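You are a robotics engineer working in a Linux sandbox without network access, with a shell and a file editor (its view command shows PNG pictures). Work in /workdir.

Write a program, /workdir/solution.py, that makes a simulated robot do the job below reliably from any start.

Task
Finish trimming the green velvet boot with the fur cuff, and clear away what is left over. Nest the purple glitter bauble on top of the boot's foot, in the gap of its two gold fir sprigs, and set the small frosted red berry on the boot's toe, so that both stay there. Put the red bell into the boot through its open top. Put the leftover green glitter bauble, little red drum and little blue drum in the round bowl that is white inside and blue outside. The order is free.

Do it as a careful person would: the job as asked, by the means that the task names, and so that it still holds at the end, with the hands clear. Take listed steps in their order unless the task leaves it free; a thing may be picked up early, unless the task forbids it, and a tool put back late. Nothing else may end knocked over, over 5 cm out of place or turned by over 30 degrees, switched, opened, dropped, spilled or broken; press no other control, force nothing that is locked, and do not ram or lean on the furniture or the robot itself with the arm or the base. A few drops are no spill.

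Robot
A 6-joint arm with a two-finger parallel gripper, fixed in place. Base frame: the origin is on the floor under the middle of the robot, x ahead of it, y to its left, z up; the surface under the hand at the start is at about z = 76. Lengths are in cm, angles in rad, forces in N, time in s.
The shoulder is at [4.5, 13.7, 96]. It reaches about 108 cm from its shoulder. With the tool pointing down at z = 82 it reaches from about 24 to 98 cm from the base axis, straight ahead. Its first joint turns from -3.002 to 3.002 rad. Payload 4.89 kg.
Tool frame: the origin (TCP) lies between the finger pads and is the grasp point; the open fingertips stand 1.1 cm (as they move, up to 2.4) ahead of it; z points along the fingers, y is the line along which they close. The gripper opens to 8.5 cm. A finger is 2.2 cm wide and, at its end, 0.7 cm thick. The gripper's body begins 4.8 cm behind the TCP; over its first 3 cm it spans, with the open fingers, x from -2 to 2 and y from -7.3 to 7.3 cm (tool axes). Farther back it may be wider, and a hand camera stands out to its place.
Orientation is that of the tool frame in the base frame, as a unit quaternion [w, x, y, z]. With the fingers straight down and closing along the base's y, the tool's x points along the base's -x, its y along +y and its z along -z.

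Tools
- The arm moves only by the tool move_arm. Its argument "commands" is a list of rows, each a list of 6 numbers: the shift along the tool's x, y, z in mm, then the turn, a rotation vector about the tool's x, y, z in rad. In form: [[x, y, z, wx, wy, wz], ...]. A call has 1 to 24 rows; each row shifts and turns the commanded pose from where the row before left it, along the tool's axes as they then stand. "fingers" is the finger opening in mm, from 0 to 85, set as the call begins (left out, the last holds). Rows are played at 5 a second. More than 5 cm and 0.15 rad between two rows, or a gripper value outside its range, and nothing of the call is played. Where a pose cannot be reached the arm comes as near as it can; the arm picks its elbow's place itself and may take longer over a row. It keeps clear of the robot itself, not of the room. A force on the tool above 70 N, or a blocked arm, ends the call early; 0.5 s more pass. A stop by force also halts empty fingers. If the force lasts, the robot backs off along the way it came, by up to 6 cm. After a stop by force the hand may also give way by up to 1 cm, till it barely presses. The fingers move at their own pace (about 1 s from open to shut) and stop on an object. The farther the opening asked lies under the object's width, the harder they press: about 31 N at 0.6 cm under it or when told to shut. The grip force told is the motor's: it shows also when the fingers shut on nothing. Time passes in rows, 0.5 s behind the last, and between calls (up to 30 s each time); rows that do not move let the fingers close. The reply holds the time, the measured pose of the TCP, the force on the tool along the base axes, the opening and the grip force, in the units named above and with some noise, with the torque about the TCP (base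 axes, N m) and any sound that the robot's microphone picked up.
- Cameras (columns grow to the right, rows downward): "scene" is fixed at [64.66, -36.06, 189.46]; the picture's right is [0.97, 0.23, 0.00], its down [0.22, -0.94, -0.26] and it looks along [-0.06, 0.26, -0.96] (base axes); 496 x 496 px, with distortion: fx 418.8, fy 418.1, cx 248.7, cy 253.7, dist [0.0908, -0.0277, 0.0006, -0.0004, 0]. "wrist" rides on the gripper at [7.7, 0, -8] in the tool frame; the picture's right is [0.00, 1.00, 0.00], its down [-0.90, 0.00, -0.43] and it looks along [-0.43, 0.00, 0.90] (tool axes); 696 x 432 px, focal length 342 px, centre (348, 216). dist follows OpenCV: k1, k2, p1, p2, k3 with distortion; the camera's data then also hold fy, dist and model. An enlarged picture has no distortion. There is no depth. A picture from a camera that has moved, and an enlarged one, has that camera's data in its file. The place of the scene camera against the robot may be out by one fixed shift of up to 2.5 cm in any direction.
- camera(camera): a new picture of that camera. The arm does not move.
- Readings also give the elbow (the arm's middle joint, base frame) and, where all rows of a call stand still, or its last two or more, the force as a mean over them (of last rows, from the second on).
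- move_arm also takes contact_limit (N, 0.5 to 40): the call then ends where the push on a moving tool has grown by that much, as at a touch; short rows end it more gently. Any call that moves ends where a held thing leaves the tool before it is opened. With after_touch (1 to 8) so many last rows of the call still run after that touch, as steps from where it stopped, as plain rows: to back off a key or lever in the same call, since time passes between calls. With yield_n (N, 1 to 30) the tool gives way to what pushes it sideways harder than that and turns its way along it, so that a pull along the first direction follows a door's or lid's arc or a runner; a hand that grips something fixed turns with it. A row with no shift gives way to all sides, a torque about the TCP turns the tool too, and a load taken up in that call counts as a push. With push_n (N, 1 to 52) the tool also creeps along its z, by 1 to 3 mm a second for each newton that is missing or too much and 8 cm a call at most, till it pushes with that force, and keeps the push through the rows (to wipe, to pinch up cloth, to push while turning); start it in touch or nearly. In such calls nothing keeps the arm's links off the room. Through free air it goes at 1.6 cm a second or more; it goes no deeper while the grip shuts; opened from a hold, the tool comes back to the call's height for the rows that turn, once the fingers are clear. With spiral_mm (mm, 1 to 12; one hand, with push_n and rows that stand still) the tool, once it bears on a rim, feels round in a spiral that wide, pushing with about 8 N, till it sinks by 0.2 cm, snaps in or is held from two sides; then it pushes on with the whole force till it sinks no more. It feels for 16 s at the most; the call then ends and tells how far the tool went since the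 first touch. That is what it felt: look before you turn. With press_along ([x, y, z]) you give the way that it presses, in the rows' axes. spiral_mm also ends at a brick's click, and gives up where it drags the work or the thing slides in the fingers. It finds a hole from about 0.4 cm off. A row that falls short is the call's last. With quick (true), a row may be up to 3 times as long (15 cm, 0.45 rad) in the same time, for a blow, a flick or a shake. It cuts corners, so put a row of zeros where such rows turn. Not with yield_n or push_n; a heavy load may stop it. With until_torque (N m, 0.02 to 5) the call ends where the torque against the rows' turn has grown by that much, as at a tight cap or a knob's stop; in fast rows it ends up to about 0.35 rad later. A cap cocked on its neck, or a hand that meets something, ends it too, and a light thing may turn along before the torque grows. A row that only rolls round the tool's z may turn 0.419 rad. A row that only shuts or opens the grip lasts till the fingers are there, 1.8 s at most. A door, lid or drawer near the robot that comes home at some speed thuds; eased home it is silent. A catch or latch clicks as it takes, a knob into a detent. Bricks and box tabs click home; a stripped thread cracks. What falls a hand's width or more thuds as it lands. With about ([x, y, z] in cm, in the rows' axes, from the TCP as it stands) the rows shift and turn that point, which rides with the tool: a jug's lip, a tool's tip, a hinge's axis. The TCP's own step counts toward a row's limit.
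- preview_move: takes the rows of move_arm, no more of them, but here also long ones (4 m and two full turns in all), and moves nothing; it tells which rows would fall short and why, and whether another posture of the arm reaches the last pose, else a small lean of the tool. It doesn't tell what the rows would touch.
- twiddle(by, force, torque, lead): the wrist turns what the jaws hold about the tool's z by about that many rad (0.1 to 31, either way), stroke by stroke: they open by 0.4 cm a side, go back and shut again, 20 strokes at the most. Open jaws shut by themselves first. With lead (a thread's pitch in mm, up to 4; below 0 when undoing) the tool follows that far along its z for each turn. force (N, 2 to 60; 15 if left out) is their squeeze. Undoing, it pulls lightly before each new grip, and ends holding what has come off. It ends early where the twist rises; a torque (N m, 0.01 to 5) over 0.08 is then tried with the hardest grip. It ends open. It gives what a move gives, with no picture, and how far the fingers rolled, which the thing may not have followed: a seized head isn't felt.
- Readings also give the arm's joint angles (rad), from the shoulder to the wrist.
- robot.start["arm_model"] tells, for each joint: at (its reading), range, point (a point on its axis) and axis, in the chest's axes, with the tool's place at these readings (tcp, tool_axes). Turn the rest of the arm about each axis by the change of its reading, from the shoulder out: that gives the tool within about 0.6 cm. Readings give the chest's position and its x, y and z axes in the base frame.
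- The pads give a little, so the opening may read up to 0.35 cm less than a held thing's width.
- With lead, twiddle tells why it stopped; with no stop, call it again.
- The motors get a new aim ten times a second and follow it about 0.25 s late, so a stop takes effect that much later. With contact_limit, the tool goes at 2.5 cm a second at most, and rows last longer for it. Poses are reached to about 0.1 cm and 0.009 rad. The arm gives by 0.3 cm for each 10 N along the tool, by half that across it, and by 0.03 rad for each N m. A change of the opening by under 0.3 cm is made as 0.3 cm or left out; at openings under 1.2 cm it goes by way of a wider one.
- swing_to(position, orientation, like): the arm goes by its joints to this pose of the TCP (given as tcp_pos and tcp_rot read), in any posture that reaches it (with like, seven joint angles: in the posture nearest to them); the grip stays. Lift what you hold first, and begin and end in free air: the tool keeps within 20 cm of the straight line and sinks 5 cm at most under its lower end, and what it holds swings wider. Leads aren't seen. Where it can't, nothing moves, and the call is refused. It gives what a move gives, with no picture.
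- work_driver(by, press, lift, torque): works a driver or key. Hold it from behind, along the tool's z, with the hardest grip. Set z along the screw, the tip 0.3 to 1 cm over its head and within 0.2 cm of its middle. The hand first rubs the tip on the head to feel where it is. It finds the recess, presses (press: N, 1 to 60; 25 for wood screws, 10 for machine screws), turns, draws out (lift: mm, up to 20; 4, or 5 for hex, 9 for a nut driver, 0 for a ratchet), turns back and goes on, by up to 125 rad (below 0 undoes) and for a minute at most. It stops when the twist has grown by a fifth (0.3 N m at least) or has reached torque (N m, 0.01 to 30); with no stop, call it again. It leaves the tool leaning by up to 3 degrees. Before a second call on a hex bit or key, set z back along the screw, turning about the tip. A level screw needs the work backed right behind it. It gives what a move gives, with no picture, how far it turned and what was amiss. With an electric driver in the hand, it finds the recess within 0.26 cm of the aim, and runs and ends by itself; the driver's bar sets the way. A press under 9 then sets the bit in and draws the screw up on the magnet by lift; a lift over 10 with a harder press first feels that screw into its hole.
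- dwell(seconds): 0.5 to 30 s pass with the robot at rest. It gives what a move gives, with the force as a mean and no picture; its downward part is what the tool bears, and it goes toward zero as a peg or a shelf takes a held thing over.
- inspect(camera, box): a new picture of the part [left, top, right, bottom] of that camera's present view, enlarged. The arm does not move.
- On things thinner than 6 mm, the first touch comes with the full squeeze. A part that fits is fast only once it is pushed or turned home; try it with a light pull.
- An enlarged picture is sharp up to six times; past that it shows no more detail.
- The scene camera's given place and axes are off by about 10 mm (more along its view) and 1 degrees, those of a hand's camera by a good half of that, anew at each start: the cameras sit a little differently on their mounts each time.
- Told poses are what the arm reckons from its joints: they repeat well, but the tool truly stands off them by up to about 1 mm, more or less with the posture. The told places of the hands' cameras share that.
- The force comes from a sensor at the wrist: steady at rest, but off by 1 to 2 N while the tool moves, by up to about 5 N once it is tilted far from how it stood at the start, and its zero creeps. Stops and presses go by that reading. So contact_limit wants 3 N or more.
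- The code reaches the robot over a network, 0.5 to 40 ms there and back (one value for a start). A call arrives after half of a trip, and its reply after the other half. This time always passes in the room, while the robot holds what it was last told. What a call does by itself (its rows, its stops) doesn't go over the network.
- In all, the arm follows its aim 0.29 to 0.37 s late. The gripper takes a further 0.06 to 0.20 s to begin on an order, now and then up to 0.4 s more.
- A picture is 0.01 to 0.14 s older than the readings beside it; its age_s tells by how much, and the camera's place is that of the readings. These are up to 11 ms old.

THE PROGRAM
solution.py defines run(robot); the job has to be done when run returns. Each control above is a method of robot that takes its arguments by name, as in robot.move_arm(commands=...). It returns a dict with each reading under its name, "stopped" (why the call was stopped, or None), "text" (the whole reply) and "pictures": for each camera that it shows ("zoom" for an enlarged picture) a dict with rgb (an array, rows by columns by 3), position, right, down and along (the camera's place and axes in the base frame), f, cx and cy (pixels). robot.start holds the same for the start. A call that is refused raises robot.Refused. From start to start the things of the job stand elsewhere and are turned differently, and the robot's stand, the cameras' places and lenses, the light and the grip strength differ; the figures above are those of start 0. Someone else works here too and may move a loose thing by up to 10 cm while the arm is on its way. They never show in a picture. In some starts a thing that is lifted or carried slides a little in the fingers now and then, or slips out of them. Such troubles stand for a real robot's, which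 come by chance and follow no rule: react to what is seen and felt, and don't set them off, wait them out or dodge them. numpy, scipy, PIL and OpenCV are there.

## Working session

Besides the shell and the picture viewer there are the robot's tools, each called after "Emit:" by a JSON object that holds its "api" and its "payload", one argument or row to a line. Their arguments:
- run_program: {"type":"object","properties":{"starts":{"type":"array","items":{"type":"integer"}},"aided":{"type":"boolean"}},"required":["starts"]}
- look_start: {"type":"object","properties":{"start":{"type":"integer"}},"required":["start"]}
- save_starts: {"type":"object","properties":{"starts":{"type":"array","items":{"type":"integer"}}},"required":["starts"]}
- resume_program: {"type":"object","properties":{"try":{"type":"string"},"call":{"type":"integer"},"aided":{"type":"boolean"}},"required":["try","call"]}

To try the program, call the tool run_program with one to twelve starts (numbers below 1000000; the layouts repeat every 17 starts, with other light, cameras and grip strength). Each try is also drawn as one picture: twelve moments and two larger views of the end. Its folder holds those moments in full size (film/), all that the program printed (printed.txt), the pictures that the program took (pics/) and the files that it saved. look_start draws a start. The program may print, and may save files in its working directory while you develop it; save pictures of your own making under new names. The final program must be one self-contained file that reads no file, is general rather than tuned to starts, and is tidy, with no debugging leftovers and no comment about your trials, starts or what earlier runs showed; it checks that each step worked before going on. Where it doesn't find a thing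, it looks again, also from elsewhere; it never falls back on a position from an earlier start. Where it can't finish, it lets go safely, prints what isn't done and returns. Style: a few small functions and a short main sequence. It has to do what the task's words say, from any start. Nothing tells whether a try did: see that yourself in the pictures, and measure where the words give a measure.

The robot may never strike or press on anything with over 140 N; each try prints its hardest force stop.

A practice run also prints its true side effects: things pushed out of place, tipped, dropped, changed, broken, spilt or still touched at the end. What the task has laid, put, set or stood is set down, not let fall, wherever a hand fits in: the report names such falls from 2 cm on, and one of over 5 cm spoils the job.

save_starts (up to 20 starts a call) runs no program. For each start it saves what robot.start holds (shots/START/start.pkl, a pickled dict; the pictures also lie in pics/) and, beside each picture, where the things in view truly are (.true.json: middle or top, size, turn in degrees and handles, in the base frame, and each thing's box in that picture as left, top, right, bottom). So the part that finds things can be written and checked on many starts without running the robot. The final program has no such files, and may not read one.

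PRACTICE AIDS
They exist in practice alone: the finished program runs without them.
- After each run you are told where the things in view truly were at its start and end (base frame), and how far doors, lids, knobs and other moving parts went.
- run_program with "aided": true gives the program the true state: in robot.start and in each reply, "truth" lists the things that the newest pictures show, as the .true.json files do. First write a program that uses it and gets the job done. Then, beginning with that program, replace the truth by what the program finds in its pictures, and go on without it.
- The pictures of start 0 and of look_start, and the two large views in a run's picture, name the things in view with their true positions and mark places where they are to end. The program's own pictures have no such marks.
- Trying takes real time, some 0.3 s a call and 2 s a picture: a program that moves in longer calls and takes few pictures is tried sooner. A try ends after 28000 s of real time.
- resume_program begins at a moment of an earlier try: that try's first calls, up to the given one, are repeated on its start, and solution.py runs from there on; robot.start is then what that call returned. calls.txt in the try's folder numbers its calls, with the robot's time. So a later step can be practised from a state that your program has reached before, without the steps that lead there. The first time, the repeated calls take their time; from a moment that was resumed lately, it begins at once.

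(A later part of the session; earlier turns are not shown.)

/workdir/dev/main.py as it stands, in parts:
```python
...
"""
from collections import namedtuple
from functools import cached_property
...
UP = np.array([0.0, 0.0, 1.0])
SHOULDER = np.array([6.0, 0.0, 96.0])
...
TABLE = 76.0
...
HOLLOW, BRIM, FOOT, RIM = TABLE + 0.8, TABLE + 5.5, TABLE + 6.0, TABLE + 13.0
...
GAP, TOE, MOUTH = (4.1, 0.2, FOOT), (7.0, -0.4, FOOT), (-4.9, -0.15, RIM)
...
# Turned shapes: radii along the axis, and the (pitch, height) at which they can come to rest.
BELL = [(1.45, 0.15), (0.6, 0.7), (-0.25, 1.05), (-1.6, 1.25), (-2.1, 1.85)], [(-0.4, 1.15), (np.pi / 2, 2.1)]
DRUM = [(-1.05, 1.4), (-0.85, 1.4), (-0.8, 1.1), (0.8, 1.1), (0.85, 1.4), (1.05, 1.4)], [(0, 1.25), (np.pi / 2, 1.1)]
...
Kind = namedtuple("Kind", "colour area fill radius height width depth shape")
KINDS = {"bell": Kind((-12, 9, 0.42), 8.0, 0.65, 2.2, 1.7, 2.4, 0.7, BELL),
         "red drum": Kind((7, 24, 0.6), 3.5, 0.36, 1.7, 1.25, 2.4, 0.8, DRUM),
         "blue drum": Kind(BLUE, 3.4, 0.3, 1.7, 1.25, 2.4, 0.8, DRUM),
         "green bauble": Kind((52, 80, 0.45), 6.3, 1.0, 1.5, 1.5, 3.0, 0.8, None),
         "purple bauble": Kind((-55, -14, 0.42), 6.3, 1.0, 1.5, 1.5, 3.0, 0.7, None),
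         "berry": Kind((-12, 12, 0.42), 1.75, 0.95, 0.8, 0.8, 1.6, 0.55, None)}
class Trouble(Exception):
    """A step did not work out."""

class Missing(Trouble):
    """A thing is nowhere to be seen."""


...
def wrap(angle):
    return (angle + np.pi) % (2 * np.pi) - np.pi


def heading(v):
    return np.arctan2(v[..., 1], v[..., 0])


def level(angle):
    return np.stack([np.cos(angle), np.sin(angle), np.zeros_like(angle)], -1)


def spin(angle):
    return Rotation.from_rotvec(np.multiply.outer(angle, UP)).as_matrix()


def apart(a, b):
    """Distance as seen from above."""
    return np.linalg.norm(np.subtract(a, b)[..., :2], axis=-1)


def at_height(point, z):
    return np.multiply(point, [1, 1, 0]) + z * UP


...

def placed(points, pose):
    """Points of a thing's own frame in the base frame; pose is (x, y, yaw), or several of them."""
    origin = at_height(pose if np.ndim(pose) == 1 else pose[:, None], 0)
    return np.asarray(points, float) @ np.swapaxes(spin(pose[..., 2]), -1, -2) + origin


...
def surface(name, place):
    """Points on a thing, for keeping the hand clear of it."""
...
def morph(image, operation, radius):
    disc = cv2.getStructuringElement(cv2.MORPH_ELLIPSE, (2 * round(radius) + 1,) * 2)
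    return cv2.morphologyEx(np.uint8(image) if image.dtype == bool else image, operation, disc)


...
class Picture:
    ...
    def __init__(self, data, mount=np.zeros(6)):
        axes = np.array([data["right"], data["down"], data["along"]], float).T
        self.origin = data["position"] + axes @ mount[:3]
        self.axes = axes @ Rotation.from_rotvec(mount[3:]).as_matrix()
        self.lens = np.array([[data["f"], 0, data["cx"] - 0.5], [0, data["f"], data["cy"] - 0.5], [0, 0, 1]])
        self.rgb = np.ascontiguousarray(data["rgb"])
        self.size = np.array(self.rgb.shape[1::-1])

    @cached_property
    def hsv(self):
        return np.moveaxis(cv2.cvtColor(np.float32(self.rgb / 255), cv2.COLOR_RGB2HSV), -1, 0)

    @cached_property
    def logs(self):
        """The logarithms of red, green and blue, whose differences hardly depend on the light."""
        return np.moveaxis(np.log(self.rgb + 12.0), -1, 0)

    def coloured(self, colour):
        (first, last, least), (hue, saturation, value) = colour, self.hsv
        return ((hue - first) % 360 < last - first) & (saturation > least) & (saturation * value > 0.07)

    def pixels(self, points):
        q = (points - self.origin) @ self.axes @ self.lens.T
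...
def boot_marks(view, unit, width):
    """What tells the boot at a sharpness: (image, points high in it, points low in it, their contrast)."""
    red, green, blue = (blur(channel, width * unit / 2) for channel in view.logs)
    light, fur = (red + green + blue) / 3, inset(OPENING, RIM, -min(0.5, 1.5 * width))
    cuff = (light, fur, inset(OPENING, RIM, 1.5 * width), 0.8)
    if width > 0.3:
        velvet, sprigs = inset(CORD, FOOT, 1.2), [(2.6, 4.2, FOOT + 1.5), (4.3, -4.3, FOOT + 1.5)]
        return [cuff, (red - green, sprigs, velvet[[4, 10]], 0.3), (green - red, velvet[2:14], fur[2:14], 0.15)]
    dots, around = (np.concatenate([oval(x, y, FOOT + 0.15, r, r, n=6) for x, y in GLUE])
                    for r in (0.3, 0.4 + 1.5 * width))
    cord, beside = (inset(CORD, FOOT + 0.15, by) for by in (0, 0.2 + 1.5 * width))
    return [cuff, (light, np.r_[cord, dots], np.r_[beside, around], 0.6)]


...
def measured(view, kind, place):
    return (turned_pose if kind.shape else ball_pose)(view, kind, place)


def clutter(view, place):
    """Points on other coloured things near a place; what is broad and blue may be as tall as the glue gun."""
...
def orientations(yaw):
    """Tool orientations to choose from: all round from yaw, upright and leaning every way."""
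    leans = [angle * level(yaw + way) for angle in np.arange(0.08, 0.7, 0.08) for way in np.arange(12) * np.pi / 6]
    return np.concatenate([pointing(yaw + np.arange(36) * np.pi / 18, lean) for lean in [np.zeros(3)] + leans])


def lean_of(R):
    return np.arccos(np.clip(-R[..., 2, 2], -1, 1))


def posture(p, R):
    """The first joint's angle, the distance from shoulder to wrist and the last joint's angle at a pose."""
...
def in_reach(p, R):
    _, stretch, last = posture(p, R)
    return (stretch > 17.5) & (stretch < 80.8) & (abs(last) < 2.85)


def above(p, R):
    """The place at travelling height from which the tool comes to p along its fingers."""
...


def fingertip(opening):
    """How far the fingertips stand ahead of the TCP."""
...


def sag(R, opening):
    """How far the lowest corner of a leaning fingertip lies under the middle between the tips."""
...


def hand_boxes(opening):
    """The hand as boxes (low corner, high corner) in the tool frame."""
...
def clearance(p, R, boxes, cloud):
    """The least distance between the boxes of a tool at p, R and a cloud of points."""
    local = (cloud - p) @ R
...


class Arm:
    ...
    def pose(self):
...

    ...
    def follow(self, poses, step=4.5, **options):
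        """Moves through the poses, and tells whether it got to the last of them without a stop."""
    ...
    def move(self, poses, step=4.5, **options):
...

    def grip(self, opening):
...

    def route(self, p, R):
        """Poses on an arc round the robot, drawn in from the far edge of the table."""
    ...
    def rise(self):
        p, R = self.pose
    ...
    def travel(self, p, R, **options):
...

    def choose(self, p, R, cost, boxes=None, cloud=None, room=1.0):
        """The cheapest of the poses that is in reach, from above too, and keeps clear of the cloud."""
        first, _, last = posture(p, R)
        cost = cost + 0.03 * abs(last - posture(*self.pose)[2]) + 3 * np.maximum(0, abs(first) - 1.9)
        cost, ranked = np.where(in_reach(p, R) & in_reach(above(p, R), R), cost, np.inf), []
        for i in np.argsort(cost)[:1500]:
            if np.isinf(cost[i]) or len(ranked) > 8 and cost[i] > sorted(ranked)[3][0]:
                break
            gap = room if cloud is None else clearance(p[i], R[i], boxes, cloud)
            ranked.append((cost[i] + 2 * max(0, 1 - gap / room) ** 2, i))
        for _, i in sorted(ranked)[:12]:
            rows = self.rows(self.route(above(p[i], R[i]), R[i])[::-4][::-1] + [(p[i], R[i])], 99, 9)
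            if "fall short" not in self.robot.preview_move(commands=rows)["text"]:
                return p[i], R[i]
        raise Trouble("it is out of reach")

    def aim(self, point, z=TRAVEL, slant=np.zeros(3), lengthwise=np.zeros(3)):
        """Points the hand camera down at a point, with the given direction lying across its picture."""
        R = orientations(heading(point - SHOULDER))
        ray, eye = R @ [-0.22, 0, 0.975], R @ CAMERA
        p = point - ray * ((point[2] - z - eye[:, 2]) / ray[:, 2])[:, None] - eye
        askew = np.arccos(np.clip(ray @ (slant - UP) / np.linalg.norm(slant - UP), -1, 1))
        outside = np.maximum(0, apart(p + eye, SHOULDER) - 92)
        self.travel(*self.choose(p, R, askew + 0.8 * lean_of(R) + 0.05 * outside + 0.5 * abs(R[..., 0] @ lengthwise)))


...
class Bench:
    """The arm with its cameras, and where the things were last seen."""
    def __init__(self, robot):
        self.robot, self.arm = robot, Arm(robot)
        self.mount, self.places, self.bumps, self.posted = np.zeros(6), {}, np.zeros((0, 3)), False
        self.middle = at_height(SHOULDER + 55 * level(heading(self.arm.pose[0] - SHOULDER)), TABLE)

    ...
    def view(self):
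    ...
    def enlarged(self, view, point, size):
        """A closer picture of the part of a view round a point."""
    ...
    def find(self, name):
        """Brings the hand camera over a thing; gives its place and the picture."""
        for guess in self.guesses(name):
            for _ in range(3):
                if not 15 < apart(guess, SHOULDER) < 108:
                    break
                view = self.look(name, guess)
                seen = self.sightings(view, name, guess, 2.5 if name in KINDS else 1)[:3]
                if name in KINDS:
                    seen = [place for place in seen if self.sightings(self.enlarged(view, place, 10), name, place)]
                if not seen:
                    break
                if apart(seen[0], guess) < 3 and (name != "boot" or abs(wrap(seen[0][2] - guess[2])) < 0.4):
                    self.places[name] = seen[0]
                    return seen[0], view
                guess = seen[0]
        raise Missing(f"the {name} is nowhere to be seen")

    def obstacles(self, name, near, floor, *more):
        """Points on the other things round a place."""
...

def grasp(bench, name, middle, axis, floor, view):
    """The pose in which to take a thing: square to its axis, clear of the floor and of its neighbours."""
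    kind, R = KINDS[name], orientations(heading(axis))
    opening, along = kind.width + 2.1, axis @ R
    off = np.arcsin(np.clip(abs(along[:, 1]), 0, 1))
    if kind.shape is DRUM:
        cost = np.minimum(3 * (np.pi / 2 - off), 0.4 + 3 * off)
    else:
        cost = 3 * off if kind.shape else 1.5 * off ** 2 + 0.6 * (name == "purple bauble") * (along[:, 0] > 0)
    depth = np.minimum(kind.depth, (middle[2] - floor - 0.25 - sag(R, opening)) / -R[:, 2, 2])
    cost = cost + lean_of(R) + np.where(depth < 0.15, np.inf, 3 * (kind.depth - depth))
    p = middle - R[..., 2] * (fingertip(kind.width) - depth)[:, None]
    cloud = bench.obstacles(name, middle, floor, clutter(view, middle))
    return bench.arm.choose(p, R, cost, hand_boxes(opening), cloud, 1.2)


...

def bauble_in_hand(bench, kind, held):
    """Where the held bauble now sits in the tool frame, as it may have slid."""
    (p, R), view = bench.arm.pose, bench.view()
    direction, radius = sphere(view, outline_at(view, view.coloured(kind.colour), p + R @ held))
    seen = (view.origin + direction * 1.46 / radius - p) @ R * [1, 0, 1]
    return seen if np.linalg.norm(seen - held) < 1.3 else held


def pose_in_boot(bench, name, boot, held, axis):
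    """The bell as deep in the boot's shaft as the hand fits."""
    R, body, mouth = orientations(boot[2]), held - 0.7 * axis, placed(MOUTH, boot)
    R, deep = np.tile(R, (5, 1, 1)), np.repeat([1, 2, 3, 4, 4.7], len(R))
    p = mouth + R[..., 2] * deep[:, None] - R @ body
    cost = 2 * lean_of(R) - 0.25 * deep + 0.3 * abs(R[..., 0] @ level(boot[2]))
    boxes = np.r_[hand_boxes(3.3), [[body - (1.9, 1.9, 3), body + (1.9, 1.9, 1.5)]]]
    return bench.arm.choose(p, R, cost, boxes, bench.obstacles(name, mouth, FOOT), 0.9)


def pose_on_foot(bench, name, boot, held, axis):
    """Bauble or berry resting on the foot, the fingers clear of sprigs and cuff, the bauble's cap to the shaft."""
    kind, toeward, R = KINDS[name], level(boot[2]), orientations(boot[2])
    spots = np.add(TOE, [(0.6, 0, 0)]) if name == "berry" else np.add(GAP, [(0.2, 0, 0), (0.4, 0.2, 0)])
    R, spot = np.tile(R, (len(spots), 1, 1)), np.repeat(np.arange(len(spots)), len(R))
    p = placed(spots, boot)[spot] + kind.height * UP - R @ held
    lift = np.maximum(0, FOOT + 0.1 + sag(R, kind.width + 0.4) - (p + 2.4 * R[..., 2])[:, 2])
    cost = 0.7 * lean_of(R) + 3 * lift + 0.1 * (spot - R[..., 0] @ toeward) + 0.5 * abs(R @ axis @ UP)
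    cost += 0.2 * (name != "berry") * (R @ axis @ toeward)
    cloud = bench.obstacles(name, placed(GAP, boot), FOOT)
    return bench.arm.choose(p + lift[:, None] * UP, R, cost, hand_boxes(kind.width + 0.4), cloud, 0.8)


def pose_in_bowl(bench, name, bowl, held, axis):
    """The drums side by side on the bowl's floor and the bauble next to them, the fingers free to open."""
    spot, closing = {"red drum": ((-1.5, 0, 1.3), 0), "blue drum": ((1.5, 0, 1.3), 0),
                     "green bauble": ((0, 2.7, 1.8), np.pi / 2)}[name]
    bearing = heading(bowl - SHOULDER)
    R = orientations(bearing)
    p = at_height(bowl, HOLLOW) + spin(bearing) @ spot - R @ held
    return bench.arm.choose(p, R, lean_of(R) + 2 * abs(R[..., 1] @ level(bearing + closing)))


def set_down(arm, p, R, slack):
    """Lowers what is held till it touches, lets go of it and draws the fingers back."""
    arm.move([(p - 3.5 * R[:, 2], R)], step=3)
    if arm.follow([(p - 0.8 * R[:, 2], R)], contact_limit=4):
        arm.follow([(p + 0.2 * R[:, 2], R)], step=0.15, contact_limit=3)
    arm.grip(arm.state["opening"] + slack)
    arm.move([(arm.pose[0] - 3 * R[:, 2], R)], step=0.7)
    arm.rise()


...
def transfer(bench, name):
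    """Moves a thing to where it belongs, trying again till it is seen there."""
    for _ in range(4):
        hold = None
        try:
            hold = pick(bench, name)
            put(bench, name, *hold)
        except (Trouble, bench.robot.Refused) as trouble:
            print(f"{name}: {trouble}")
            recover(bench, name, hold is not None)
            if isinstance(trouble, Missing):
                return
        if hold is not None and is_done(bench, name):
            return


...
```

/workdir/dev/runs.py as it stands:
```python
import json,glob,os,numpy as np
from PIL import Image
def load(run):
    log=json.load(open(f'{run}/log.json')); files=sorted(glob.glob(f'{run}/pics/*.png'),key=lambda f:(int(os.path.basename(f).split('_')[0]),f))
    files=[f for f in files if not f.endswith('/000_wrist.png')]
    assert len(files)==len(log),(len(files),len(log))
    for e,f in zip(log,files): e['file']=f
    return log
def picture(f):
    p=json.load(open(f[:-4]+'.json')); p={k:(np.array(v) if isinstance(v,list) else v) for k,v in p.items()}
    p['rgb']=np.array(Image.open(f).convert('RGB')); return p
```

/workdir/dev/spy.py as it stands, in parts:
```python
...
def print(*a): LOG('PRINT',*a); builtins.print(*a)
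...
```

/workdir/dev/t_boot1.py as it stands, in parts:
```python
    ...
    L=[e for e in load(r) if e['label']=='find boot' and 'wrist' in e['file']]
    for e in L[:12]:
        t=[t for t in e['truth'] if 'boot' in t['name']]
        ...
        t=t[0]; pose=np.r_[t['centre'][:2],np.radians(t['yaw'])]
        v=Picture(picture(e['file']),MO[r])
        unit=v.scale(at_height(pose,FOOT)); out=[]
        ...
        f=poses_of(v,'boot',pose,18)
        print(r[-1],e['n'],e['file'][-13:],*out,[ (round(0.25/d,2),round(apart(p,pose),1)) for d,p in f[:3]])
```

View /tmp/m.png

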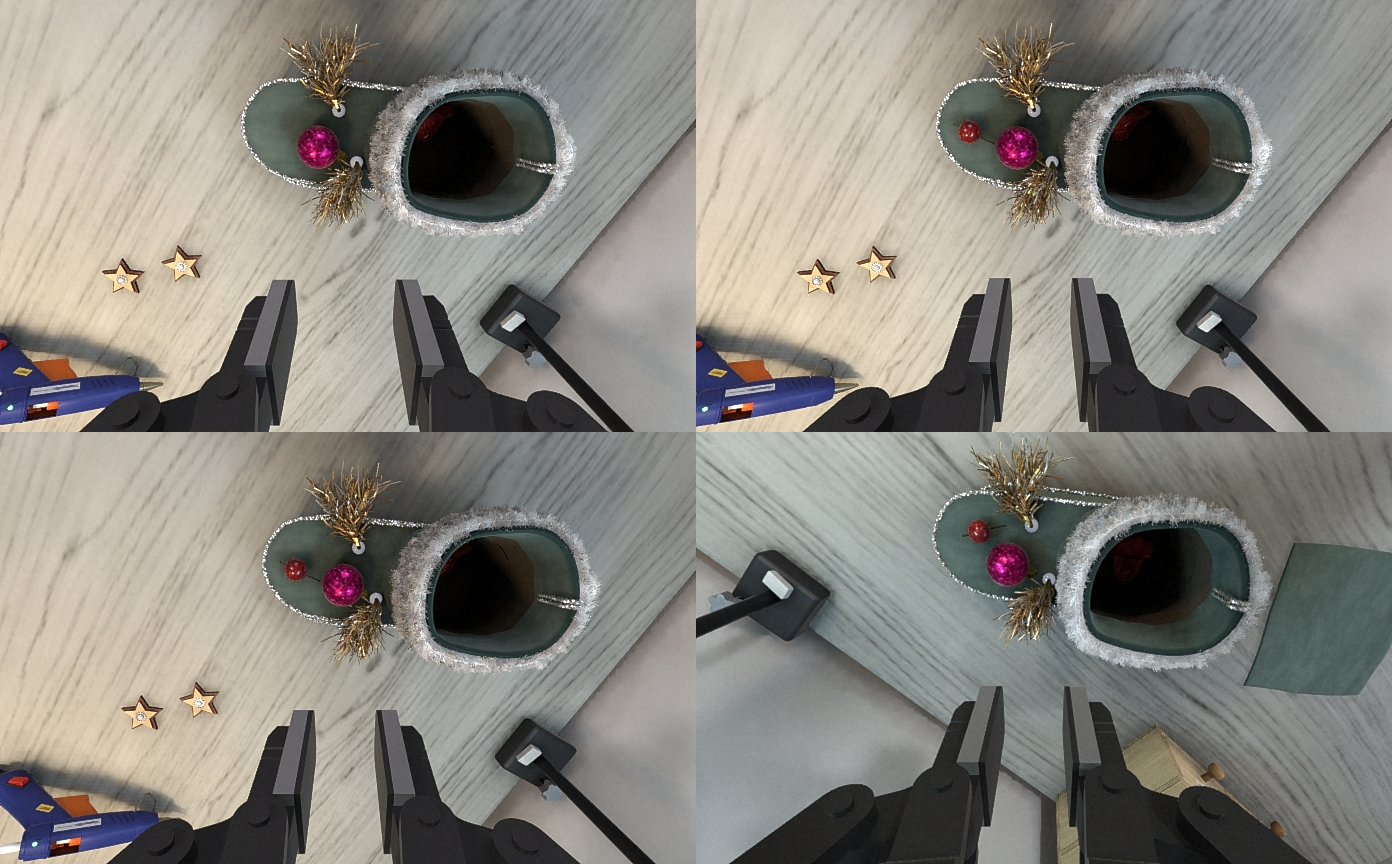

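```bash
cd /workdir && python3 - <<'E'
import re
s=open('dev/main.py').read()
s=s.replace('''    def coloured(self, colour):''','''    @cached_property
    def bare_logs(self):
        """The same with red and purple things painted over in the colours round them."""
        trimmings = morph(self.coloured((-55, 12, 0.42)), cv2.MORPH_DILATE, 3)
        return np.moveaxis(np.log(cv2.inpaint(self.rgb, trimmings, 3, cv2.INPAINT_TELEA) + 12.0), -1, 0)

    def coloured(self, colour):''')
s=s.replace("for channel in view.logs)\n    light, fur","for channel in view.bare_logs)\n    light, fur")
open('dev/main.py','w').write(s)
E
sed -i 's/for e in L\[:12\]/for e in L[:200]/; s/^        v=Picture/        if not Picture(picture(e["file"])).shows(placed([(9,0,FOOT),(-8,0,RIM)],pose)).all(): continue\n        v=Picture/' dev/t_boot1.py; sed -i 's/\[ (round(0.25\/d,2),round(apart(p,pose),1)) for d,p in f\[:3\]\]/[ (round(float(0.25\/d),2),round(float(apart(p,pose)),1)) for d,p in f[:3]]/' dev/t_boot1.py; time python3 dev/t_boot1.py | cut -c1-150; cat dev/data.py
```

```text
4 20 023_wrist.png [0.84 0.74 0.54] [0.81 0.72 0.61] [0.79 0.5 ] [0.79 0.46] [(0.66, 0.1), (0.01, 8.1), (0.01, 12.4)]
4 38 045_wrist.png [0.85 0.73 0.51] [0.81 0.7  0.58] [0.8  0.45] [0.71 0.35] [(0.62, 0.1), (0.01, 10.0), (0.01, 8.8)]
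4 50 060_wrist.png [0.84 0.77 0.52] [0.79 0.74 0.6 ] [0.78 0.45] [0.74 0.35] [(0.63, 0.1), (0.01, 11.9), (0.03, 8.3)]
4 155 181_wrist.png [0.86 0.75 0.51] [0.79 0.72 0.58] [0.8  0.44] [0.78 0.37] [(0.66, 0.1), (0.01, 10.2), (0.04, 8.2)]
4 168 196_wrist.png [0.84 0.75 0.51] [0.79 0.72 0.59] [0.79 0.57] [0.79 0.6 ] [(0.65, 0.0), (0.01, 12.2), (0.05, 8.8)]
4 184 213_wrist.png [0.85 0.77 0.5 ] [0.8  0.75 0.58] [0.78 0.57] [0.79 0.6 ] [(0.66, 0.0), (0.03, 8.3), (0.01, 10.0)]
4 196 227_wrist.png [0.85 0.76 0.44] [0.8  0.74 0.53] [0.78 0.55] [0.78 0.58] [(0.63, 0.0), (0.01, 10.0), (0.01, 9.9)]
4 220 251_wrist.png [0.84 0.76 0.46] [0.8  0.73 0.54] [0.78 0.57] [0.75 0.57] [(0.67, 0.0), (0.01, 10.6), (0.02, 10.1)]
4 224 256_wrist.png [0.85 0.78 0.45] [0.81 0.75 0.53] [0.78 0.55] [0.78 0.58] [(0.65, 0.1), (0.01, 11.5), (0.02, 9.9)]
4 248 280_wrist.png [0.84 0.75 0.46] [0.8  0.72 0.53] [0.79 0.61] [0.79 0.66] [(0.7, 0.0), (0.01, 10.0), (0.01, 13.0)]
4 267 300_wrist.png [0.85 0.73 0.44] [0.8  0.7  0.52] [0.78 0.58] [0.8  0.61] [(0.66, 0.0), (0.01, 11.3), (0.01, 10.1)]
4 291 325_wrist.png [0.84 0.77 0.45] [0.79 0.74 0.53] [0.78 0.63] [0.78 0.67] [(0.72, 0.0), (0.01, 11.8), (0.02, 10.1)]
4 295 329_wrist.png [0.84 0.74 0.44] [0.79 0.69 0.52] [0.78 0.58] [0.78 0.61] [(0.67, 0.0), (0.01, 9.5), (0.01, 19.7)]
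4 319 354_wrist.png [0.84 0.74 0.46] [0.79 0.69 0.54] [0.78 0.57] [0.78 0.58] [(0.66, 0.0), (0.01, 9.1), (0.01, 13.4)]
0 20 023_wrist.png [0.78 0.76 0.74] [0.78 0.74 0.78] [0.83 0.46] [0.76 0.38] [(0.57, 0.1), (0.13, 9.6), (0.01, 13.8)]
0 59 070_wrist.png [0.78 0.76 0.73] [0.78 0.72 0.79] [0.83 0.47] [0.79 0.34] [(0.62, 0.1), (0.09, 9.6), (0.01, 13.8)]
0 112 131_wrist.png [0.8  0.76 0.71] [0.82 0.74 0.74] [0.86 0.42] [0.79 0.4 ] [(0.56, 0.1), (0.09, 9.6), (0.01, 9.9)]
0 124 144_wrist.png [0.8  0.77 0.73] [0.83 0.76 0.76] [0.87 0.41] [0.75 0.39] [(0.6, 0.1), (0.09, 9.6), (0.01, 10.8)]
0 228 259_wrist.png [0.77 0.76 0.74] [0.77 0.73 0.79] [0.83 0.45] [0.84 0.36] [(0.61, 0.1), (0.1, 9.6), (0.01, 7.8)]
0 241 273_wrist.png [0.76 0.76 0.73] [0.77 0.73 0.78] [0.82 0.52] [0.77 0.29] [(0.63, 0.1), (0.1, 9.6), (0.01, 13.8)]
0 257 290_wrist.png [0.76 0.77 0.73] [0.76 0.74 0.79] [0.82 0.48] [0.75 0.41] [(0.58, 0.1), (0.1, 9.6), (0.02, 7.1)]
0 268 302_wrist.png [0.77 0.77 0.72] [0.78 0.72 0.78] [0.84 0.55] [0.78 0.37] [(0.64, 0.1), (0.1, 9.6), (0.01, 14.7)]
0 292 326_wrist.png [0.76 0.76 0.7 ] [0.76 0.72 0.77] [0.81 0.47] [0.73 0.33] [(0.6, 0.1), (0.11, 9.7), (0.01, 13.6)]
0 307 342_wrist.png [0.79 0.78 0.7 ] [0.8  0.77 0.74] [0.84 0.49] [0.83 0.38] [(0.61, 0.0), (0.12, 9.8), (0.01, 14.7)]
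0 311 346_wrist.png [0.79 0.77 0.7 ] [0.82 0.73 0.75] [0.86 0.5 ] [0.75 0.46] [(0.62, 0.1), (0.07, 9.6), (0.01, 9.1)]
0 335 371_wrist.png [0.79 0.78 0.7 ] [0.82 0.78 0.74] [0.88 0.42] [0.79 0.38] [(0.62, 0.1), (0.12, 9.7), (0.01, 14.8)]
0 350 386_wrist.png [0.79 0.77 0.7 ] [0.82 0.77 0.74] [0.87 0.49] [0.83 0.45] [(0.6, 0.1), (0.11, 9.7), (0.01, 14.8)]
0 353 389_wrist.png [ 0.46 -0.2  -0.33] [ 0.44 -0.19 -0.38] [ 0.38 -0.14] [ 0.16 -0.04] [(0.02, 2.6), (0.01, 18.9), (0.01, 4.8)]
0 356 393_wrist.png [0.59 0.73 0.7 ] [0.58 0.71 0.75] [0.51 0.18] [ 0.25 -0.03] [(0.37, 0.2), (0.02, 18.5), (0.05, 7.0)]
0 365 402_wrist.png [0.59 0.71 0.67] [0.58 0.69 0.75] [0.45 0.01] [ 0.   -0.14] [(0.34, 0.4), (0.01, 18.4), (0.01, 10.5)]
0 398 436_wrist.png [0.8  0.77 0.69] [0.82 0.75 0.73] [0.86 0.5 ] [0.82 0.45] [(0.59, 0.1), (0.1, 9.8), (0.01, 9.7)]
0 422 461_wrist.png [0.8  0.77 0.7 ] [0.82 0.77 0.74] [0.86 0.38] [0.81 0.33] [(0.58, 0.1), (0.07, 9.5), (0.01, 14.9)]
0 437 476_wrist.png [0.79 0.75 0.69] [0.82 0.73 0.74] [0.82 0.48] [0.71 0.42] [(0.58, 0.1), (0.09, 9.8), (0.01, 14.8)]
0 440 479_wrist.png [ 0.46 -0.23 -0.34] [ 0.42 -0.25 -0.38] [ 0.36 -0.17] [ 0.12 -0.11] [(0.04, 3.6), (0.01, 18.3), (0.01, 4.5)]
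0 443 483_wrist.png [0.57 0.73 0.7 ] [0.55 0.72 0.75] [0.52 0.21] [0.41 0.15] [(0.36, 0.2), (0.03, 18.4), (0.05, 7.1)]
0 452 492_wrist.png [0.52 0.74 0.7 ] [0.54 0.73 0.75] [0.49 0.22] [0.35 0.18] [(0.33, 0.2), (0.01, 17.9), (0.05, 7.0)]
0 473 514_wrist.png [0.79 0.77 0.68] [0.81 0.75 0.74] [0.83 0.5 ] [0.75 0.54] [(0.62, 0.0), (0.08, 9.8), (0.01, 9.3)]
0 497 538_wrist.png [0.79 0.76 0.69] [0.81 0.74 0.73] [0.85 0.5 ] [0.83 0.37] [(0.62, 0.1), (0.09, 9.7), (0.01, 14.7)]
0 512 554_wrist.png [0.79 0.78 0.69] [0.82 0.78 0.73] [0.86 0.45] [0.85 0.44] [(0.62, 0.1), (0.11, 9.8), (0.01, 14.7)]
0 515 557_wrist.png [ 0.46 -0.2  -0.33] [ 0.43 -0.21 -0.36] [ 0.37 -0.16] [ 0.19 -0.09] [(0.06, 3.6), (0.01, 17.6), (0.01, 6.0)]
0 518 560_wrist.png [0.57 0.73 0.7 ] [0.56 0.71 0.75] [0.52 0.2 ] [0.27 0.13] [(0.34, 0.1), (0.03, 18.3), (0.06, 7.0)]
0 527 569_wrist.png [0.58 0.75 0.7 ] [0.57 0.73 0.75] [0.51 0.11] [0.18 0.  ] [(0.34, 0.3), (0.02, 18.4), (0.04, 7.0)]
0 654 699_wrist.png [0.77 0.75 0.72] [0.78 0.72 0.78] [0.83 0.44] [0.78 0.29] [(0.59, 0.1), (0.11, 9.7), (0.01, 7.7)]
0 667 713_wrist.png [0.76 0.76 0.69] [0.75 0.7  0.77] [0.76 0.5 ] [0.55 0.23] [(0.63, 0.2), (0.09, 9.7), (0.01, 14.6)]
0 691 737_wrist.png [0.77 0.75 0.71] [0.78 0.72 0.77] [0.83 0.45] [0.76 0.38] [(0.56, 0.1), (0.12, 9.6), (0.01, 13.0)]
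0 706 753_wrist.png [0.77 0.76 0.72] [0.78 0.74 0.77] [0.84 0.45] [0.8  0.36] [(0.57, 0.1), (0.1, 9.6), (0.03, 10.7)]
0 713 760_wrist.png [0.43 0.74 0.69] [0.36 0.72 0.75] [0.44 0.23] [0.33 0.13] [(0.35, 0.2), (0.01, 9.5), (0.03, 6.8)]
0 716 763_wrist.png [0.8  0.77 0.68] [0.83 0.76 0.73] [0.87 0.39] [0.69 0.33] [(0.61, 0.1), (0.1, 9.7), (0.01, 9.8)]
0 725 772_wrist.png [0.43 0.73 0.68] [0.37 0.7  0.75] [0.41 0.15] [ 0.1  -0.03] [(0.35, 0.3), (0.01, 19.3), (0.01, 6.7)]
0 728 775_wrist.png [0.79 0.76 0.7 ] [0.82 0.75 0.74] [0.85 0.5 ] [0.83 0.44] [(0.6, 0.1), (0.09, 9.7), (0.01, 9.5)]
0 762 810_wrist.png [0.76 0.74 0.71] [0.77 0.69 0.78] [0.81 0.49] [0.67 0.34] [(0.62, 0.1), (0.1, 9.7), (0.01, 7.1)]
0 775 824_wrist.png [0.77 0.74 0.71] [0.78 0.71 0.77] [0.84 0.55] [0.83 0.43] [(0.66, 0.1), (0.1, 9.6), (0.01, 14.1)]
0 799 848_wrist.png [0.78 0.77 0.71] [0.79 0.74 0.76] [0.85 0.47] [0.84 0.51] [(0.6, 0.0), (0.12, 9.5), (0.01, 11.5)]
0 814 864_wrist.png [0.77 0.75 0.7 ] [0.78 0.72 0.77] [0.83 0.49] [0.82 0.43] [(0.57, 0.0), (0.12, 9.6), (0.01, 11.4)]
0 821 871_wrist.png [0.43 0.76 0.7 ] [0.38 0.77 0.75] [0.42 0.31] [0.32 0.23] [(0.41, 0.2), (0.01, 18.1), (0.01, 7.0)]
0 824 874_wrist.png [0.79 0.78 0.69] [0.83 0.77 0.74] [0.88 0.42] [0.62 0.42] [(0.61, 0.1), (0.08, 9.7), (0.01, 9.8)]
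0 833 883_wrist.png [0.42 0.72 0.68] [0.37 0.7  0.75] [0.39 0.16] [ 0.07 -0.01] [(0.33, 0.3), (0.01, 18.4), (0.01, 11.4)]
0 836 886_wrist.png [0.79 0.78 0.69] [0.82 0.77 0.74] [0.87 0.38] [0.69 0.34] [(0.59, 0.2), (0.08, 9.6), (0.01, 9.8)]
0 869 920_wrist.png [0.79 0.77 0.69] [0.81 0.76 0.73] [0.84 0.43] [0.83 0.33] [(0.62, 0.1), (0.11, 9.7), (0.01, 7.4)]
0 882 933_wrist.png [0.79 0.77 0.69] [0.82 0.77 0.74] [0.86 0.42] [0.82 0.22] [(0.6, 0.1), (0.07, 9.8), (0.01, 9.7)]
0 906 958_wrist.png [0.79 0.78 0.69] [0.82 0.77 0.74] [0.87 0.38] [0.77 0.33] [(0.59, 0.1), (0.11, 9.6), (0.01, 9.9)]
0 958 011_wrist.png [0.79 0.61 0.72] [0.82 0.63 0.75] [0.86 0.46] [0.84 0.4 ] [(0.63, 0.1), (0.09, 9.6), (0.01, 8.5)]
0 971 024_wrist.png [0.77 0.51 0.73] [0.78 0.52 0.77] [0.84 0.51] [0.83 0.56] [(0.64, 0.1), (0.12, 9.5), (0.01, 14.0)]
0 995 049_wrist.png [0.77 0.59 0.71] [0.79 0.59 0.75] [0.83 0.41] [0.81 0.4 ] [(0.59, 0.1), (0.12, 9.9), (0.01, 14.1)]
0 999 053_wrist.png [0.77 0.52 0.73] [0.78 0.53 0.77] [0.84 0.44] [0.82 0.48] [(0.65, 0.1), (0.11, 9.6), (0.01, 13.9)]
0 1023 077_wrist.png [0.77 0.6  0.72] [0.78 0.6  0.76] [0.83 0.43] [0.84 0.5 ] [(0.58, 0.0), (0.12, 9.8), (0.01, 14.2)]
0 1042 096_wrist.png [0.76 0.55 0.71] [0.76 0.54 0.77] [0.81 0.41] [0.73 0.28] [(0.64, 0.2), (0.11, 9.6), (0.01, 13.9)]
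0 1066 120_wrist.png [0.78 0.59 0.72] [0.8  0.6  0.75] [0.84 0.4 ] [0.73 0.33] [(0.57, 0.1), (0.11, 9.9), (0.02, 14.2)]
0 1070 124_wrist.png [0.77 0.51 0.73] [0.79 0.53 0.77] [0.82 0.46] [0.79 0.49] [(0.66, 0.1), (0.11, 9.6), (0.01, 13.9)]
0 1094 149_wrist.png [0.77 0.59 0.72] [0.79 0.6  0.75] [0.84 0.43] [0.82 0.38] [(0.58, 0.1), (0.12, 9.7), (0.02, 14.2)]
import sys,glob,json,pickle; sys.path.insert(0,'/workdir/dev')
from runs import *; from mont import mont
for f in ('base','det','pic','big','small'): exec(open(f'/workdir/dev/{f}.py').read())
RUNS=['runs/005_start0','runs/008_start13']+sorted(glob.glob('runs/009_*'))+sorted(glob.glob('runs/010_*'))
def start_truth(s):
    T=json.load(open(f'/workdir/shots/{s}/pics/000_scene.true.json'))['things']; out={}
    g=lambda n:[t for t in T if t['name']==n]
    for k,n,i in (('purple','glitter bauble',0),('green','glitter bauble',1),('drum1','drum ornament',0),('drum2','drum ornament',1),('bell','bell ornament',0),('berry','frosted craft berry',0),('boot','velvet boot ornament',0),('bowl','cereal bowl',0)): out[k]=g(n)[i]
    return out
def sno(run): return int(run.split('start')[-1])
real	0m51.343s
user	0m40.642s
sys	0m0.864s
```

```bash
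cd /workdir && cat > dev/t_plan.py <<'E'
import sys,json,pickle; sys.path.insert(0,'/workdir/dev')
import main as M
from main import *
np.set_printoptions(suppress=True,precision=2,linewidth=190)
def truth(s):
    T=json.load(open(f'/workdir/shots/{s}/pics/000_scene.true.json'))['things']; out={}
    g=lambda n:[t for t in T if t['name']==n]
    for k,n,i in (('purple bauble','glitter bauble',0),('green bauble','glitter bauble',1),('red drum','drum ornament',0),('blue drum','drum ornament',1),('bell','bell ornament',0),('berry','frosted craft berry',0),('boot','velvet boot ornament',0),('bowl','cereal bowl',0)): out[k]=g(n)[i]
    return out
if __name__=='__main__':
    print(truth(0)['bell'])
    for s in range(17):
        t=truth(s); print(s,' '.join(f"{k[:8]}:{np.hypot(*v['centre'][:2]):.0f}/{np.degrees(wrap(np.radians(v['yaw'])-heading(np.array(v['centre'])-SHOULDER))):.0f}" for k,v in t.items()))
E
python3 dev/t_plan.py
```

```text
{'name': 'bell ornament', 'centre': [101.4, -33.7, 77.7], 'size': [4.2, 3.8, 3.5], 'yaw': -77.0, 'tilt': 1, 'foot_top_z': [76.0, 79.5], 'box': [386, 381, 403, 400]}
0 purple b:33/83 green ba:44/79 red drum:68/133 blue dru:52/110 bell:107/-58 berry:66/10 boot:89/-57 bowl:37/-137
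1 purple b:51/95 green ba:48/-160 red drum:76/-41 blue dru:69/178 bell:101/-94 berry:62/-4 boot:92/-168 bowl:44/-78
2 purple b:48/155 green ba:53/104 red drum:67/44 blue dru:59/-16 bell:69/-64 berry:62/-5 boot:100/-132 bowl:51/30
3 purple b:45/-37 green ba:45/114 red drum:72/67 blue dru:56/-95 bell:104/-3 berry:75/-138 boot:89/70 bowl:62/50
4 purple b:31/-26 green ba:45/76 red drum:62/148 blue dru:55/110 bell:68/-6 berry:59/-140 boot:86/-157 bowl:43/-20
5 purple b:33/-20 green ba:48/-54 red drum:63/12 blue dru:60/89 bell:93/16 berry:64/133 boot:80/-48 bowl:35/-52
6 purple b:45/-142 green ba:57/-64 red drum:53/-14 blue dru:73/-63 bell:99/113 berry:68/8 boot:90/-158 bowl:56/3
7 purple b:50/16 green ba:44/71 red drum:59/-120 blue dru:76/-104 bell:97/166 berry:62/131 boot:81/27 bowl:43/24
8 purple b:40/133 green ba:69/-77 red drum:83/23 blue dru:64/99 bell:100/71 berry:62/99 boot:100/-107 bowl:45/150
9 purple b:33/47 green ba:42/-24 red drum:65/-10 blue dru:68/-169 bell:98/150 berry:64/-146 boot:90/-100 bowl:59/142
10 purple b:40/13 green ba:46/-108 red drum:73/-142 blue dru:66/26 bell:93/175 berry:74/-115 boot:79/95 bowl:50/-74
11 purple b:41/-66 green ba:57/1 red drum:77/137 blue dru:71/-41 bell:102/-177 berry:66/139 boot:96/-164 bowl:37/179
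12 purple b:40/105 green ba:42/151 red drum:60/30 blue dru:60/-5 bell:99/161 berry:73/-94 boot:88/-175 bowl:45/2
13 purple b:54/80 green ba:51/79 red drum:61/61 blue dru:74/-64 bell:66/78 berry:87/-13 boot:105/121 bowl:54/134
14 purple b:45/20 green ba:46/-104 red drum:73/158 blue dru:66/91 bell:91/-147 berry:72/-75 boot:92/73 bowl:48/-74
15 purple b:33/-42 green ba:50/-60 red drum:81/141 blue dru:54/-151 bell:102/142 berry:69/-24 boot:71/78 bowl:47/-155
16 purple b:37/-142 green ba:35/179 red drum:83/70 blue dru:69/-137 bell:68/26 berry:67/61 boot:99/171 bowl:48/-151
```

```bash
cd /workdir && cat > dev/t_bell.py <<'E'
import sys; sys.path.insert(0,'/workdir/dev')
from t_plan import *
class Fake:
    Refused=RuntimeError
    start=dict(tcp_pos=[70,0,95.5],tcp_rot=[0,0,1,0],opening=8.5,gripper_force=0)
    def preview_move(s,commands): return dict(text='')
M.clutter=lambda v,p: np.zeros((0,3))
def bench_for(t):
    b=Bench(Fake())
    for k,v in t.items(): b.places[k]=np.r_[v['centre'][:2],np.radians(v['yaw'])] if k in('boot','bowl') else np.array(v['centre'])
    return b
if __name__=='__main__':
  for s in range(17):
    t=truth(s); b=bench_for(t); v=t['bell']; yaw=np.radians(v['yaw'])
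    axis=np.cos(-0.4)*level(yaw)+np.sin(-0.4)*UP; middle=at_height(v['centre'],TABLE+1.15)+0.3*level(yaw)
    g=grasp(b,'bell',middle,axis,TABLE,None); p,R=g[:2]
    print(s,round(np.hypot(*middle[:2])),'lean',round(lean_of(R),2),'axis',axis@R,'held',(middle-p)@R,'y tilt',R[2,1].round(2),'x tilt',R[2,0].round(2),g[2:])
E
python3 dev/t_bell.py
```

```text
0 107 lean 0.48 axis [-0.53 -0.46  0.71] held [ 0.   -0.    1.96] y tilt 0.0 x tilt -0.46 ()
1 101 lean 0.24 axis [0.92 0.09 0.38] held [-0.   0.   2.2] y tilt -0.24 x tilt 0.0 ()
2 69 lean 0.0 axis [-0.92 -0.    0.39] held [0.  0.  1.7] y tilt 0.0 x tilt 0.0 ()
3 104 lean 0.32 axis [-0.75 -0.    0.66] held [ 0.   -0.    1.82] y tilt 0.0 x tilt -0.31 ()
4 69 lean 0.0 axis [-0.92 -0.    0.39] held [0.  0.  1.7] y tilt 0.0 x tilt 0.0 ()
5 93 lean 0.0 axis [-0.92 -0.    0.39] held [0.  0.  1.7] y tilt 0.0 x tilt 0.0 ()
6 99 lean 0.32 axis [1.   0.   0.08] held [-0.   -0.    1.82] y tilt -0.0 x tilt -0.31 ()
7 97 lean 0.16 axis [ 0.97 -0.    0.24] held [-0.   0.   1.7] y tilt 0.0 x tilt -0.16 ()
8 100 lean 0.16 axis [-0.92  0.06  0.38] held [-0.   -0.    1.96] y tilt -0.16 x tilt -0.0 ()
9 98 lean 0.16 axis [ 0.97 -0.    0.24] held [ 0.  -0.   1.7] y tilt 0.0 x tilt -0.16 ()
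10 92 lean 0.08 axis [ 0.95 -0.    0.31] held [-0.  -0.   1.7] y tilt 0.0 x tilt -0.08 ()
11 102 lean 0.24 axis [ 0.99 -0.    0.16] held [ 0.   -0.    1.74] y tilt 0.0 x tilt -0.24 ()
12 99 lean 0.24 axis [ 0.99 -0.    0.16] held [0.   0.   1.74] y tilt 0.0 x tilt -0.24 ()
13 66 lean 0.0 axis [-0.92  0.    0.39] held [0.  0.  1.7] y tilt 0.0 x tilt 0.0 ()
14 91 lean 0.0 axis [0.92 0.   0.39] held [0.  0.  1.7] y tilt 0.0 x tilt 0.0 ()
15 102 lean 0.24 axis [ 0.99 -0.    0.16] held [ 0.   -0.    1.74] y tilt 0.0 x tilt -0.24 ()
16 68 lean 0.0 axis [-0.92  0.    0.39] held [0.  0.  1.7] y tilt 0.0 x tilt 0.0 ()
```

```bash
cd /workdir && sed -n 28,60p runs/011_start0/calls.txt | cut -c1-260
```

```text
28 29.9 s inspect
29 30.1 s preview_move
30 32.1 s move_arm
31 38.9 s move_arm
32 39.0 s camera
33 41.4 s move_arm
34 43.0 s move_arm
35 44.0 s move_arm
36 45.6 s move_arm
37 47.9 s move_arm
38 49.5 s move_arm
39 51.0 s move_arm
40 53.0 s move_arm
41 54.8 s move_arm
42 54.8 s preview_move
43 56.6 s move_arm
44 56.6 s camera
45 56.7 s inspect
46 56.8 s inspect
47 57.0 s preview_move
48 58.4 s move_arm
49 65.2 s move_arm
50 65.2 s camera
51 67.6 s move_arm
52 69.4 s move_arm
53 71.5 s move_arm
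54 71.6 s preview_move
55 72.8 s move_arm
56 75.1 s move_arm
57 75.2 s preview_move
58 77.8 s move_arm
59 77.8 s camera
60 78.4 s preview_move
```

```bash
cd /workdir && python3 - <<'E'
s=open('dev/main.py').read()
def rep(a,b,n=1):
    global s
    assert s.count(a)>=1,a
    s=s.replace(a,b)
rep('''BELL = [(1.45, 0.15), (0.6, 0.7), (-0.25, 1.05), (-1.6, 1.25), (-2.1, 1.85)], [(-0.4, 1.15), (np.pi / 2, 2.1)]''',
'''BELL = [(2.95, 0.15), (2.1, 0.7), (1.25, 1.05), (-0.1, 1.25), (-0.6, 1.85)], [(-0.4, 1.73), (np.pi / 2, 0.6)]''')
rep('''Kind((-12, 9, 0.42), 8.0, 0.65, 2.2, 1.7, 2.4, 0.7, BELL)''','''Kind((-12, 9, 0.42), 8.0, 0.65, 2.2, 1.7, 3.7, 0.9, BELL)''')
a=s.index('    def choose(self'); b=s.index('    def aim(self')
s=s[:a]+'''    def choose(self, p, R, cost, gap=lambda i: 9.0, room=1.0):
        """Which of the poses is cheapest, counting a gap under room as a cost, and in reach, from above too."""
        first, _, last = posture(p, R)
        cost = cost + 0.03 * abs(last - posture(*self.pose)[2]) + 3 * np.maximum(0, abs(first) - 1.9)
        cost, ranked = np.where(in_reach(p, R) & in_reach(above(p, R), R), cost, np.inf), []
        for i in np.argsort(cost)[:2500]:
            if np.isinf(cost[i]) or len(ranked) > 11 and cost[i] > ranked[11][0]:
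                break
            insort(ranked, (cost[i] + 2 * max(0, 1 - gap(i) / room) ** 2, i))
        for _, i in ranked[:12]:
            rows = self.rows(self.route(above(p[i], R[i]), R[i])[::-4][::-1] + [(p[i], R[i])], 99, 9)
            if "fall short" not in self.robot.preview_move(commands=rows)["text"]:
                return i
        raise Trouble("it is out of reach")

'''+s[b:]
rep('''        self.travel(*self.choose(p, R, askew + 0.8 * lean_of(R) + 0.05 * outside + 0.5 * abs(R[..., 0] @ lengthwise)))
''','''        i = self.choose(p, R, askew + 0.8 * lean_of(R) + 0.05 * outside + 0.5 * abs(R[..., 0] @ lengthwise))
        self.travel(p[i], R[i])
''')
rep('from collections import namedtuple','from bisect import insort\nfrom collections import namedtuple')
rep('''self.mount, self.places, self.bumps, self.posted = np.zeros(6), {}, np.zeros((0, 3)), False''','''self.mount, self.places, self.bumps, self.taken_from = np.zeros(6), {}, np.zeros((0, 3)), None''')
a=s.index('def grasp('); b=s.index('def bauble_in_hand')
s=s[:a]+'''def grasp(bench, name, middle, axis, view):
    """The pose and opening with which to take a thing: square to its axis, clear of the floor and its neighbours."""
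    kind = KINDS[name]
    R, slack = paired(orientations(heading(axis)), [1.8, 1.0])
    opening, along = kind.width + slack, axis @ R
    off = np.arcsin(np.clip(abs(along[:, 1]), 0, 1))
    if kind.shape is DRUM:
        cost = np.minimum(3 * (np.pi / 2 - off), 0.4 + 3 * off)
    else:
        cost = 3 * off ** 2 + 0.6 * (name == "purple bauble") * (along[:, 0] > 0)
    depth = np.minimum(kind.depth, (kind.height - 0.25 - sag(R, opening)) / -R[:, 2, 2])
    cost = cost + lean_of(R) - 0.5 * slack + np.where(depth < 0.15, np.inf, 3 * (kind.depth - depth))
    p = middle - R[..., 2] * (fingertip(kind.width) - depth)[:, None]
    cloud = bench.obstacles(name, middle, middle[2] - kind.height, clutter(view, middle))
    i = bench.arm.choose(p, R, cost, lambda i: clearance(p[i], R[i], hand_boxes(opening[i]), cloud), 1.2)
    return p[i], R[i], opening[i]


def pick(bench, name):
    """Takes a thing up; gives its middle and axis in the tool frame."""
    arm, kind = bench.arm, KINDS[name]
    place, view = bench.find(name)
    middle, axis = measured(bench.enlarged(view, place, 7), kind, place)
    p, R, opening = grasp(bench, name, at_height(middle, place[2]), axis, view)
    if "boot" in bench.places and clearance(p, R, hand_boxes(opening), surface("boot", bench.places["boot"])) < 0:
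        raise Hopeless("the fingers do not fit in between it and the boot")
    arm.travel(p, R, fingers=10 * opening)
    arm.move([(p - 4 * R[:, 2], R)], step=3, contact_limit=10)
    if apart(measured(bench.view(), kind, place)[0], middle) > 0.5:
        raise Trouble("it has moved")
    if not arm.follow([(p, R)], contact_limit=5):
        tips = [(0, side * (opening / 2 + 0.35), fingertip(opening)) for side in (-1, 1)]
        bench.bumps = np.r_[bench.bumps, arm.pose[0] + tips @ R.T]
        raise Trouble("the fingers met something")
    arm.grip(0)
    bench.taken_from = p, R
    if not arm.holding or not 0.6 * kind.width < arm.state["opening"] < kind.width + 0.7:
        raise Trouble("the grip missed")
    arm.rise()
    return (middle - p) @ R, axis @ R


'''+s[b:]
a=s.index('def pose_in_boot('); b=s.index('def set_down')
s=s[:a]+'''def pose_in_boot(bench, name, boot, held, axis):
    """The bell as deep in the boot's shaft as the hand fits."""
    R, deep = paired(orientations(boot[2]), [1, 2, 3, 4])
    body, mouth = held + 0.8 * axis, placed(MOUTH, boot)
    p = mouth + R[..., 2] * deep[:, None] - R @ body
    cost = 2 * lean_of(R) - 0.25 * deep + 0.3 * abs(R[..., 0] @ level(boot[2]))
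    boxes = np.r_[hand_boxes(bench.arm.state["opening"] + 0.8), [[body - (2, 1.9, 3), body + (2, 1.9, 1.5)]]]
    cloud = bench.obstacles(name, mouth, FOOT)
    i = bench.arm.choose(p, R, cost, lambda i: clearance(p[i], R[i], boxes, cloud), 1.0)
    return p[i], R[i]


def pose_on_foot(bench, name, boot, held, axis):
    """Bauble or berry resting on the foot, the fingers clear of sprigs and cuff, the bauble's cap to the shaft."""
    kind, toeward = KINDS[name], level(boot[2])
    spots = np.add(TOE, [(0.6, 0, 0)]) if name == "berry" else np.add(GAP, [(0.2, 0, 0), (0.4, 0.2, 0)])
    R, spot = paired(orientations(boot[2]), range(len(spots)))
    p = placed(spots, boot)[spot] + kind.height * UP - R @ held
    lift = np.maximum(0, FOOT + 0.1 + sag(R, kind.width + 0.4) - (p + 2.4 * R[..., 2])[:, 2])
    p += lift[:, None] * UP
    cost = 0.7 * lean_of(R) + 3 * lift + 0.1 * (spot - R[..., 0] @ toeward) + 0.5 * abs(R @ axis @ UP)
    cost += 0.2 * (-1 if name == "berry" else 1) * (R @ axis @ toeward)
    boxes, cloud = hand_boxes(kind.width + 0.4), bench.obstacles(name, placed(GAP, boot), FOOT)
    i = bench.arm.choose(p, R, cost, lambda i: clearance(p[i], R[i], boxes, cloud), 0.8)
    return p[i], R[i]


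def pose_in_bowl(bench, name, bowl, held, axis):
    """The drums side by side on the bowl's floor and the bauble next to them, the fingers free to open."""
    spot, closing = {"red drum": ((-1.5, 0, 1.3), 0), "blue drum": ((1.5, 0, 1.3), 0),
                     "green bauble": ((0, 2.7, 1.8), np.pi / 2)}[name]
    bearing = heading(bowl - SHOULDER)
    R = orientations(bearing)
    p = at_height(bowl, HOLLOW) + spin(bearing) @ spot - R @ held
    i = bench.arm.choose(p, R, lean_of(R) + 2 * abs(R[..., 1] @ level(bearing + closing)))
    return p[i], R[i]


'''+s[b:]
rep('''def placed(points, pose):''','''def paired(first, second):
    """Every item of one list with every item of another."""
    return np.concatenate([first] * len(second)), np.repeat(second, len(first))


def placed(points, pose):''')
rep('''class Missing(Trouble):
    """A thing is nowhere to be seen."""''','''class Hopeless(Trouble):
    """A step did not work out, and trying it again at once will not help."""''')
rep('raise Missing(','raise Hopeless(')
rep('isinstance(trouble, Missing)','isinstance(trouble, Hopeless)')
open('dev/main.py','w').write(s)
E
python3 dev/t_bell.py; sed -n 1,200p dev/t_bell.py >/dev/null
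```

```text
Traceback (most recent call last):
  File "/workdir/dev/t_bell.py", line 16, in <module>
    g=grasp(b,'bell',middle,axis,TABLE,None); p,R=g[:2]
TypeError: grasp() takes 5 positional arguments but 6 were given
```

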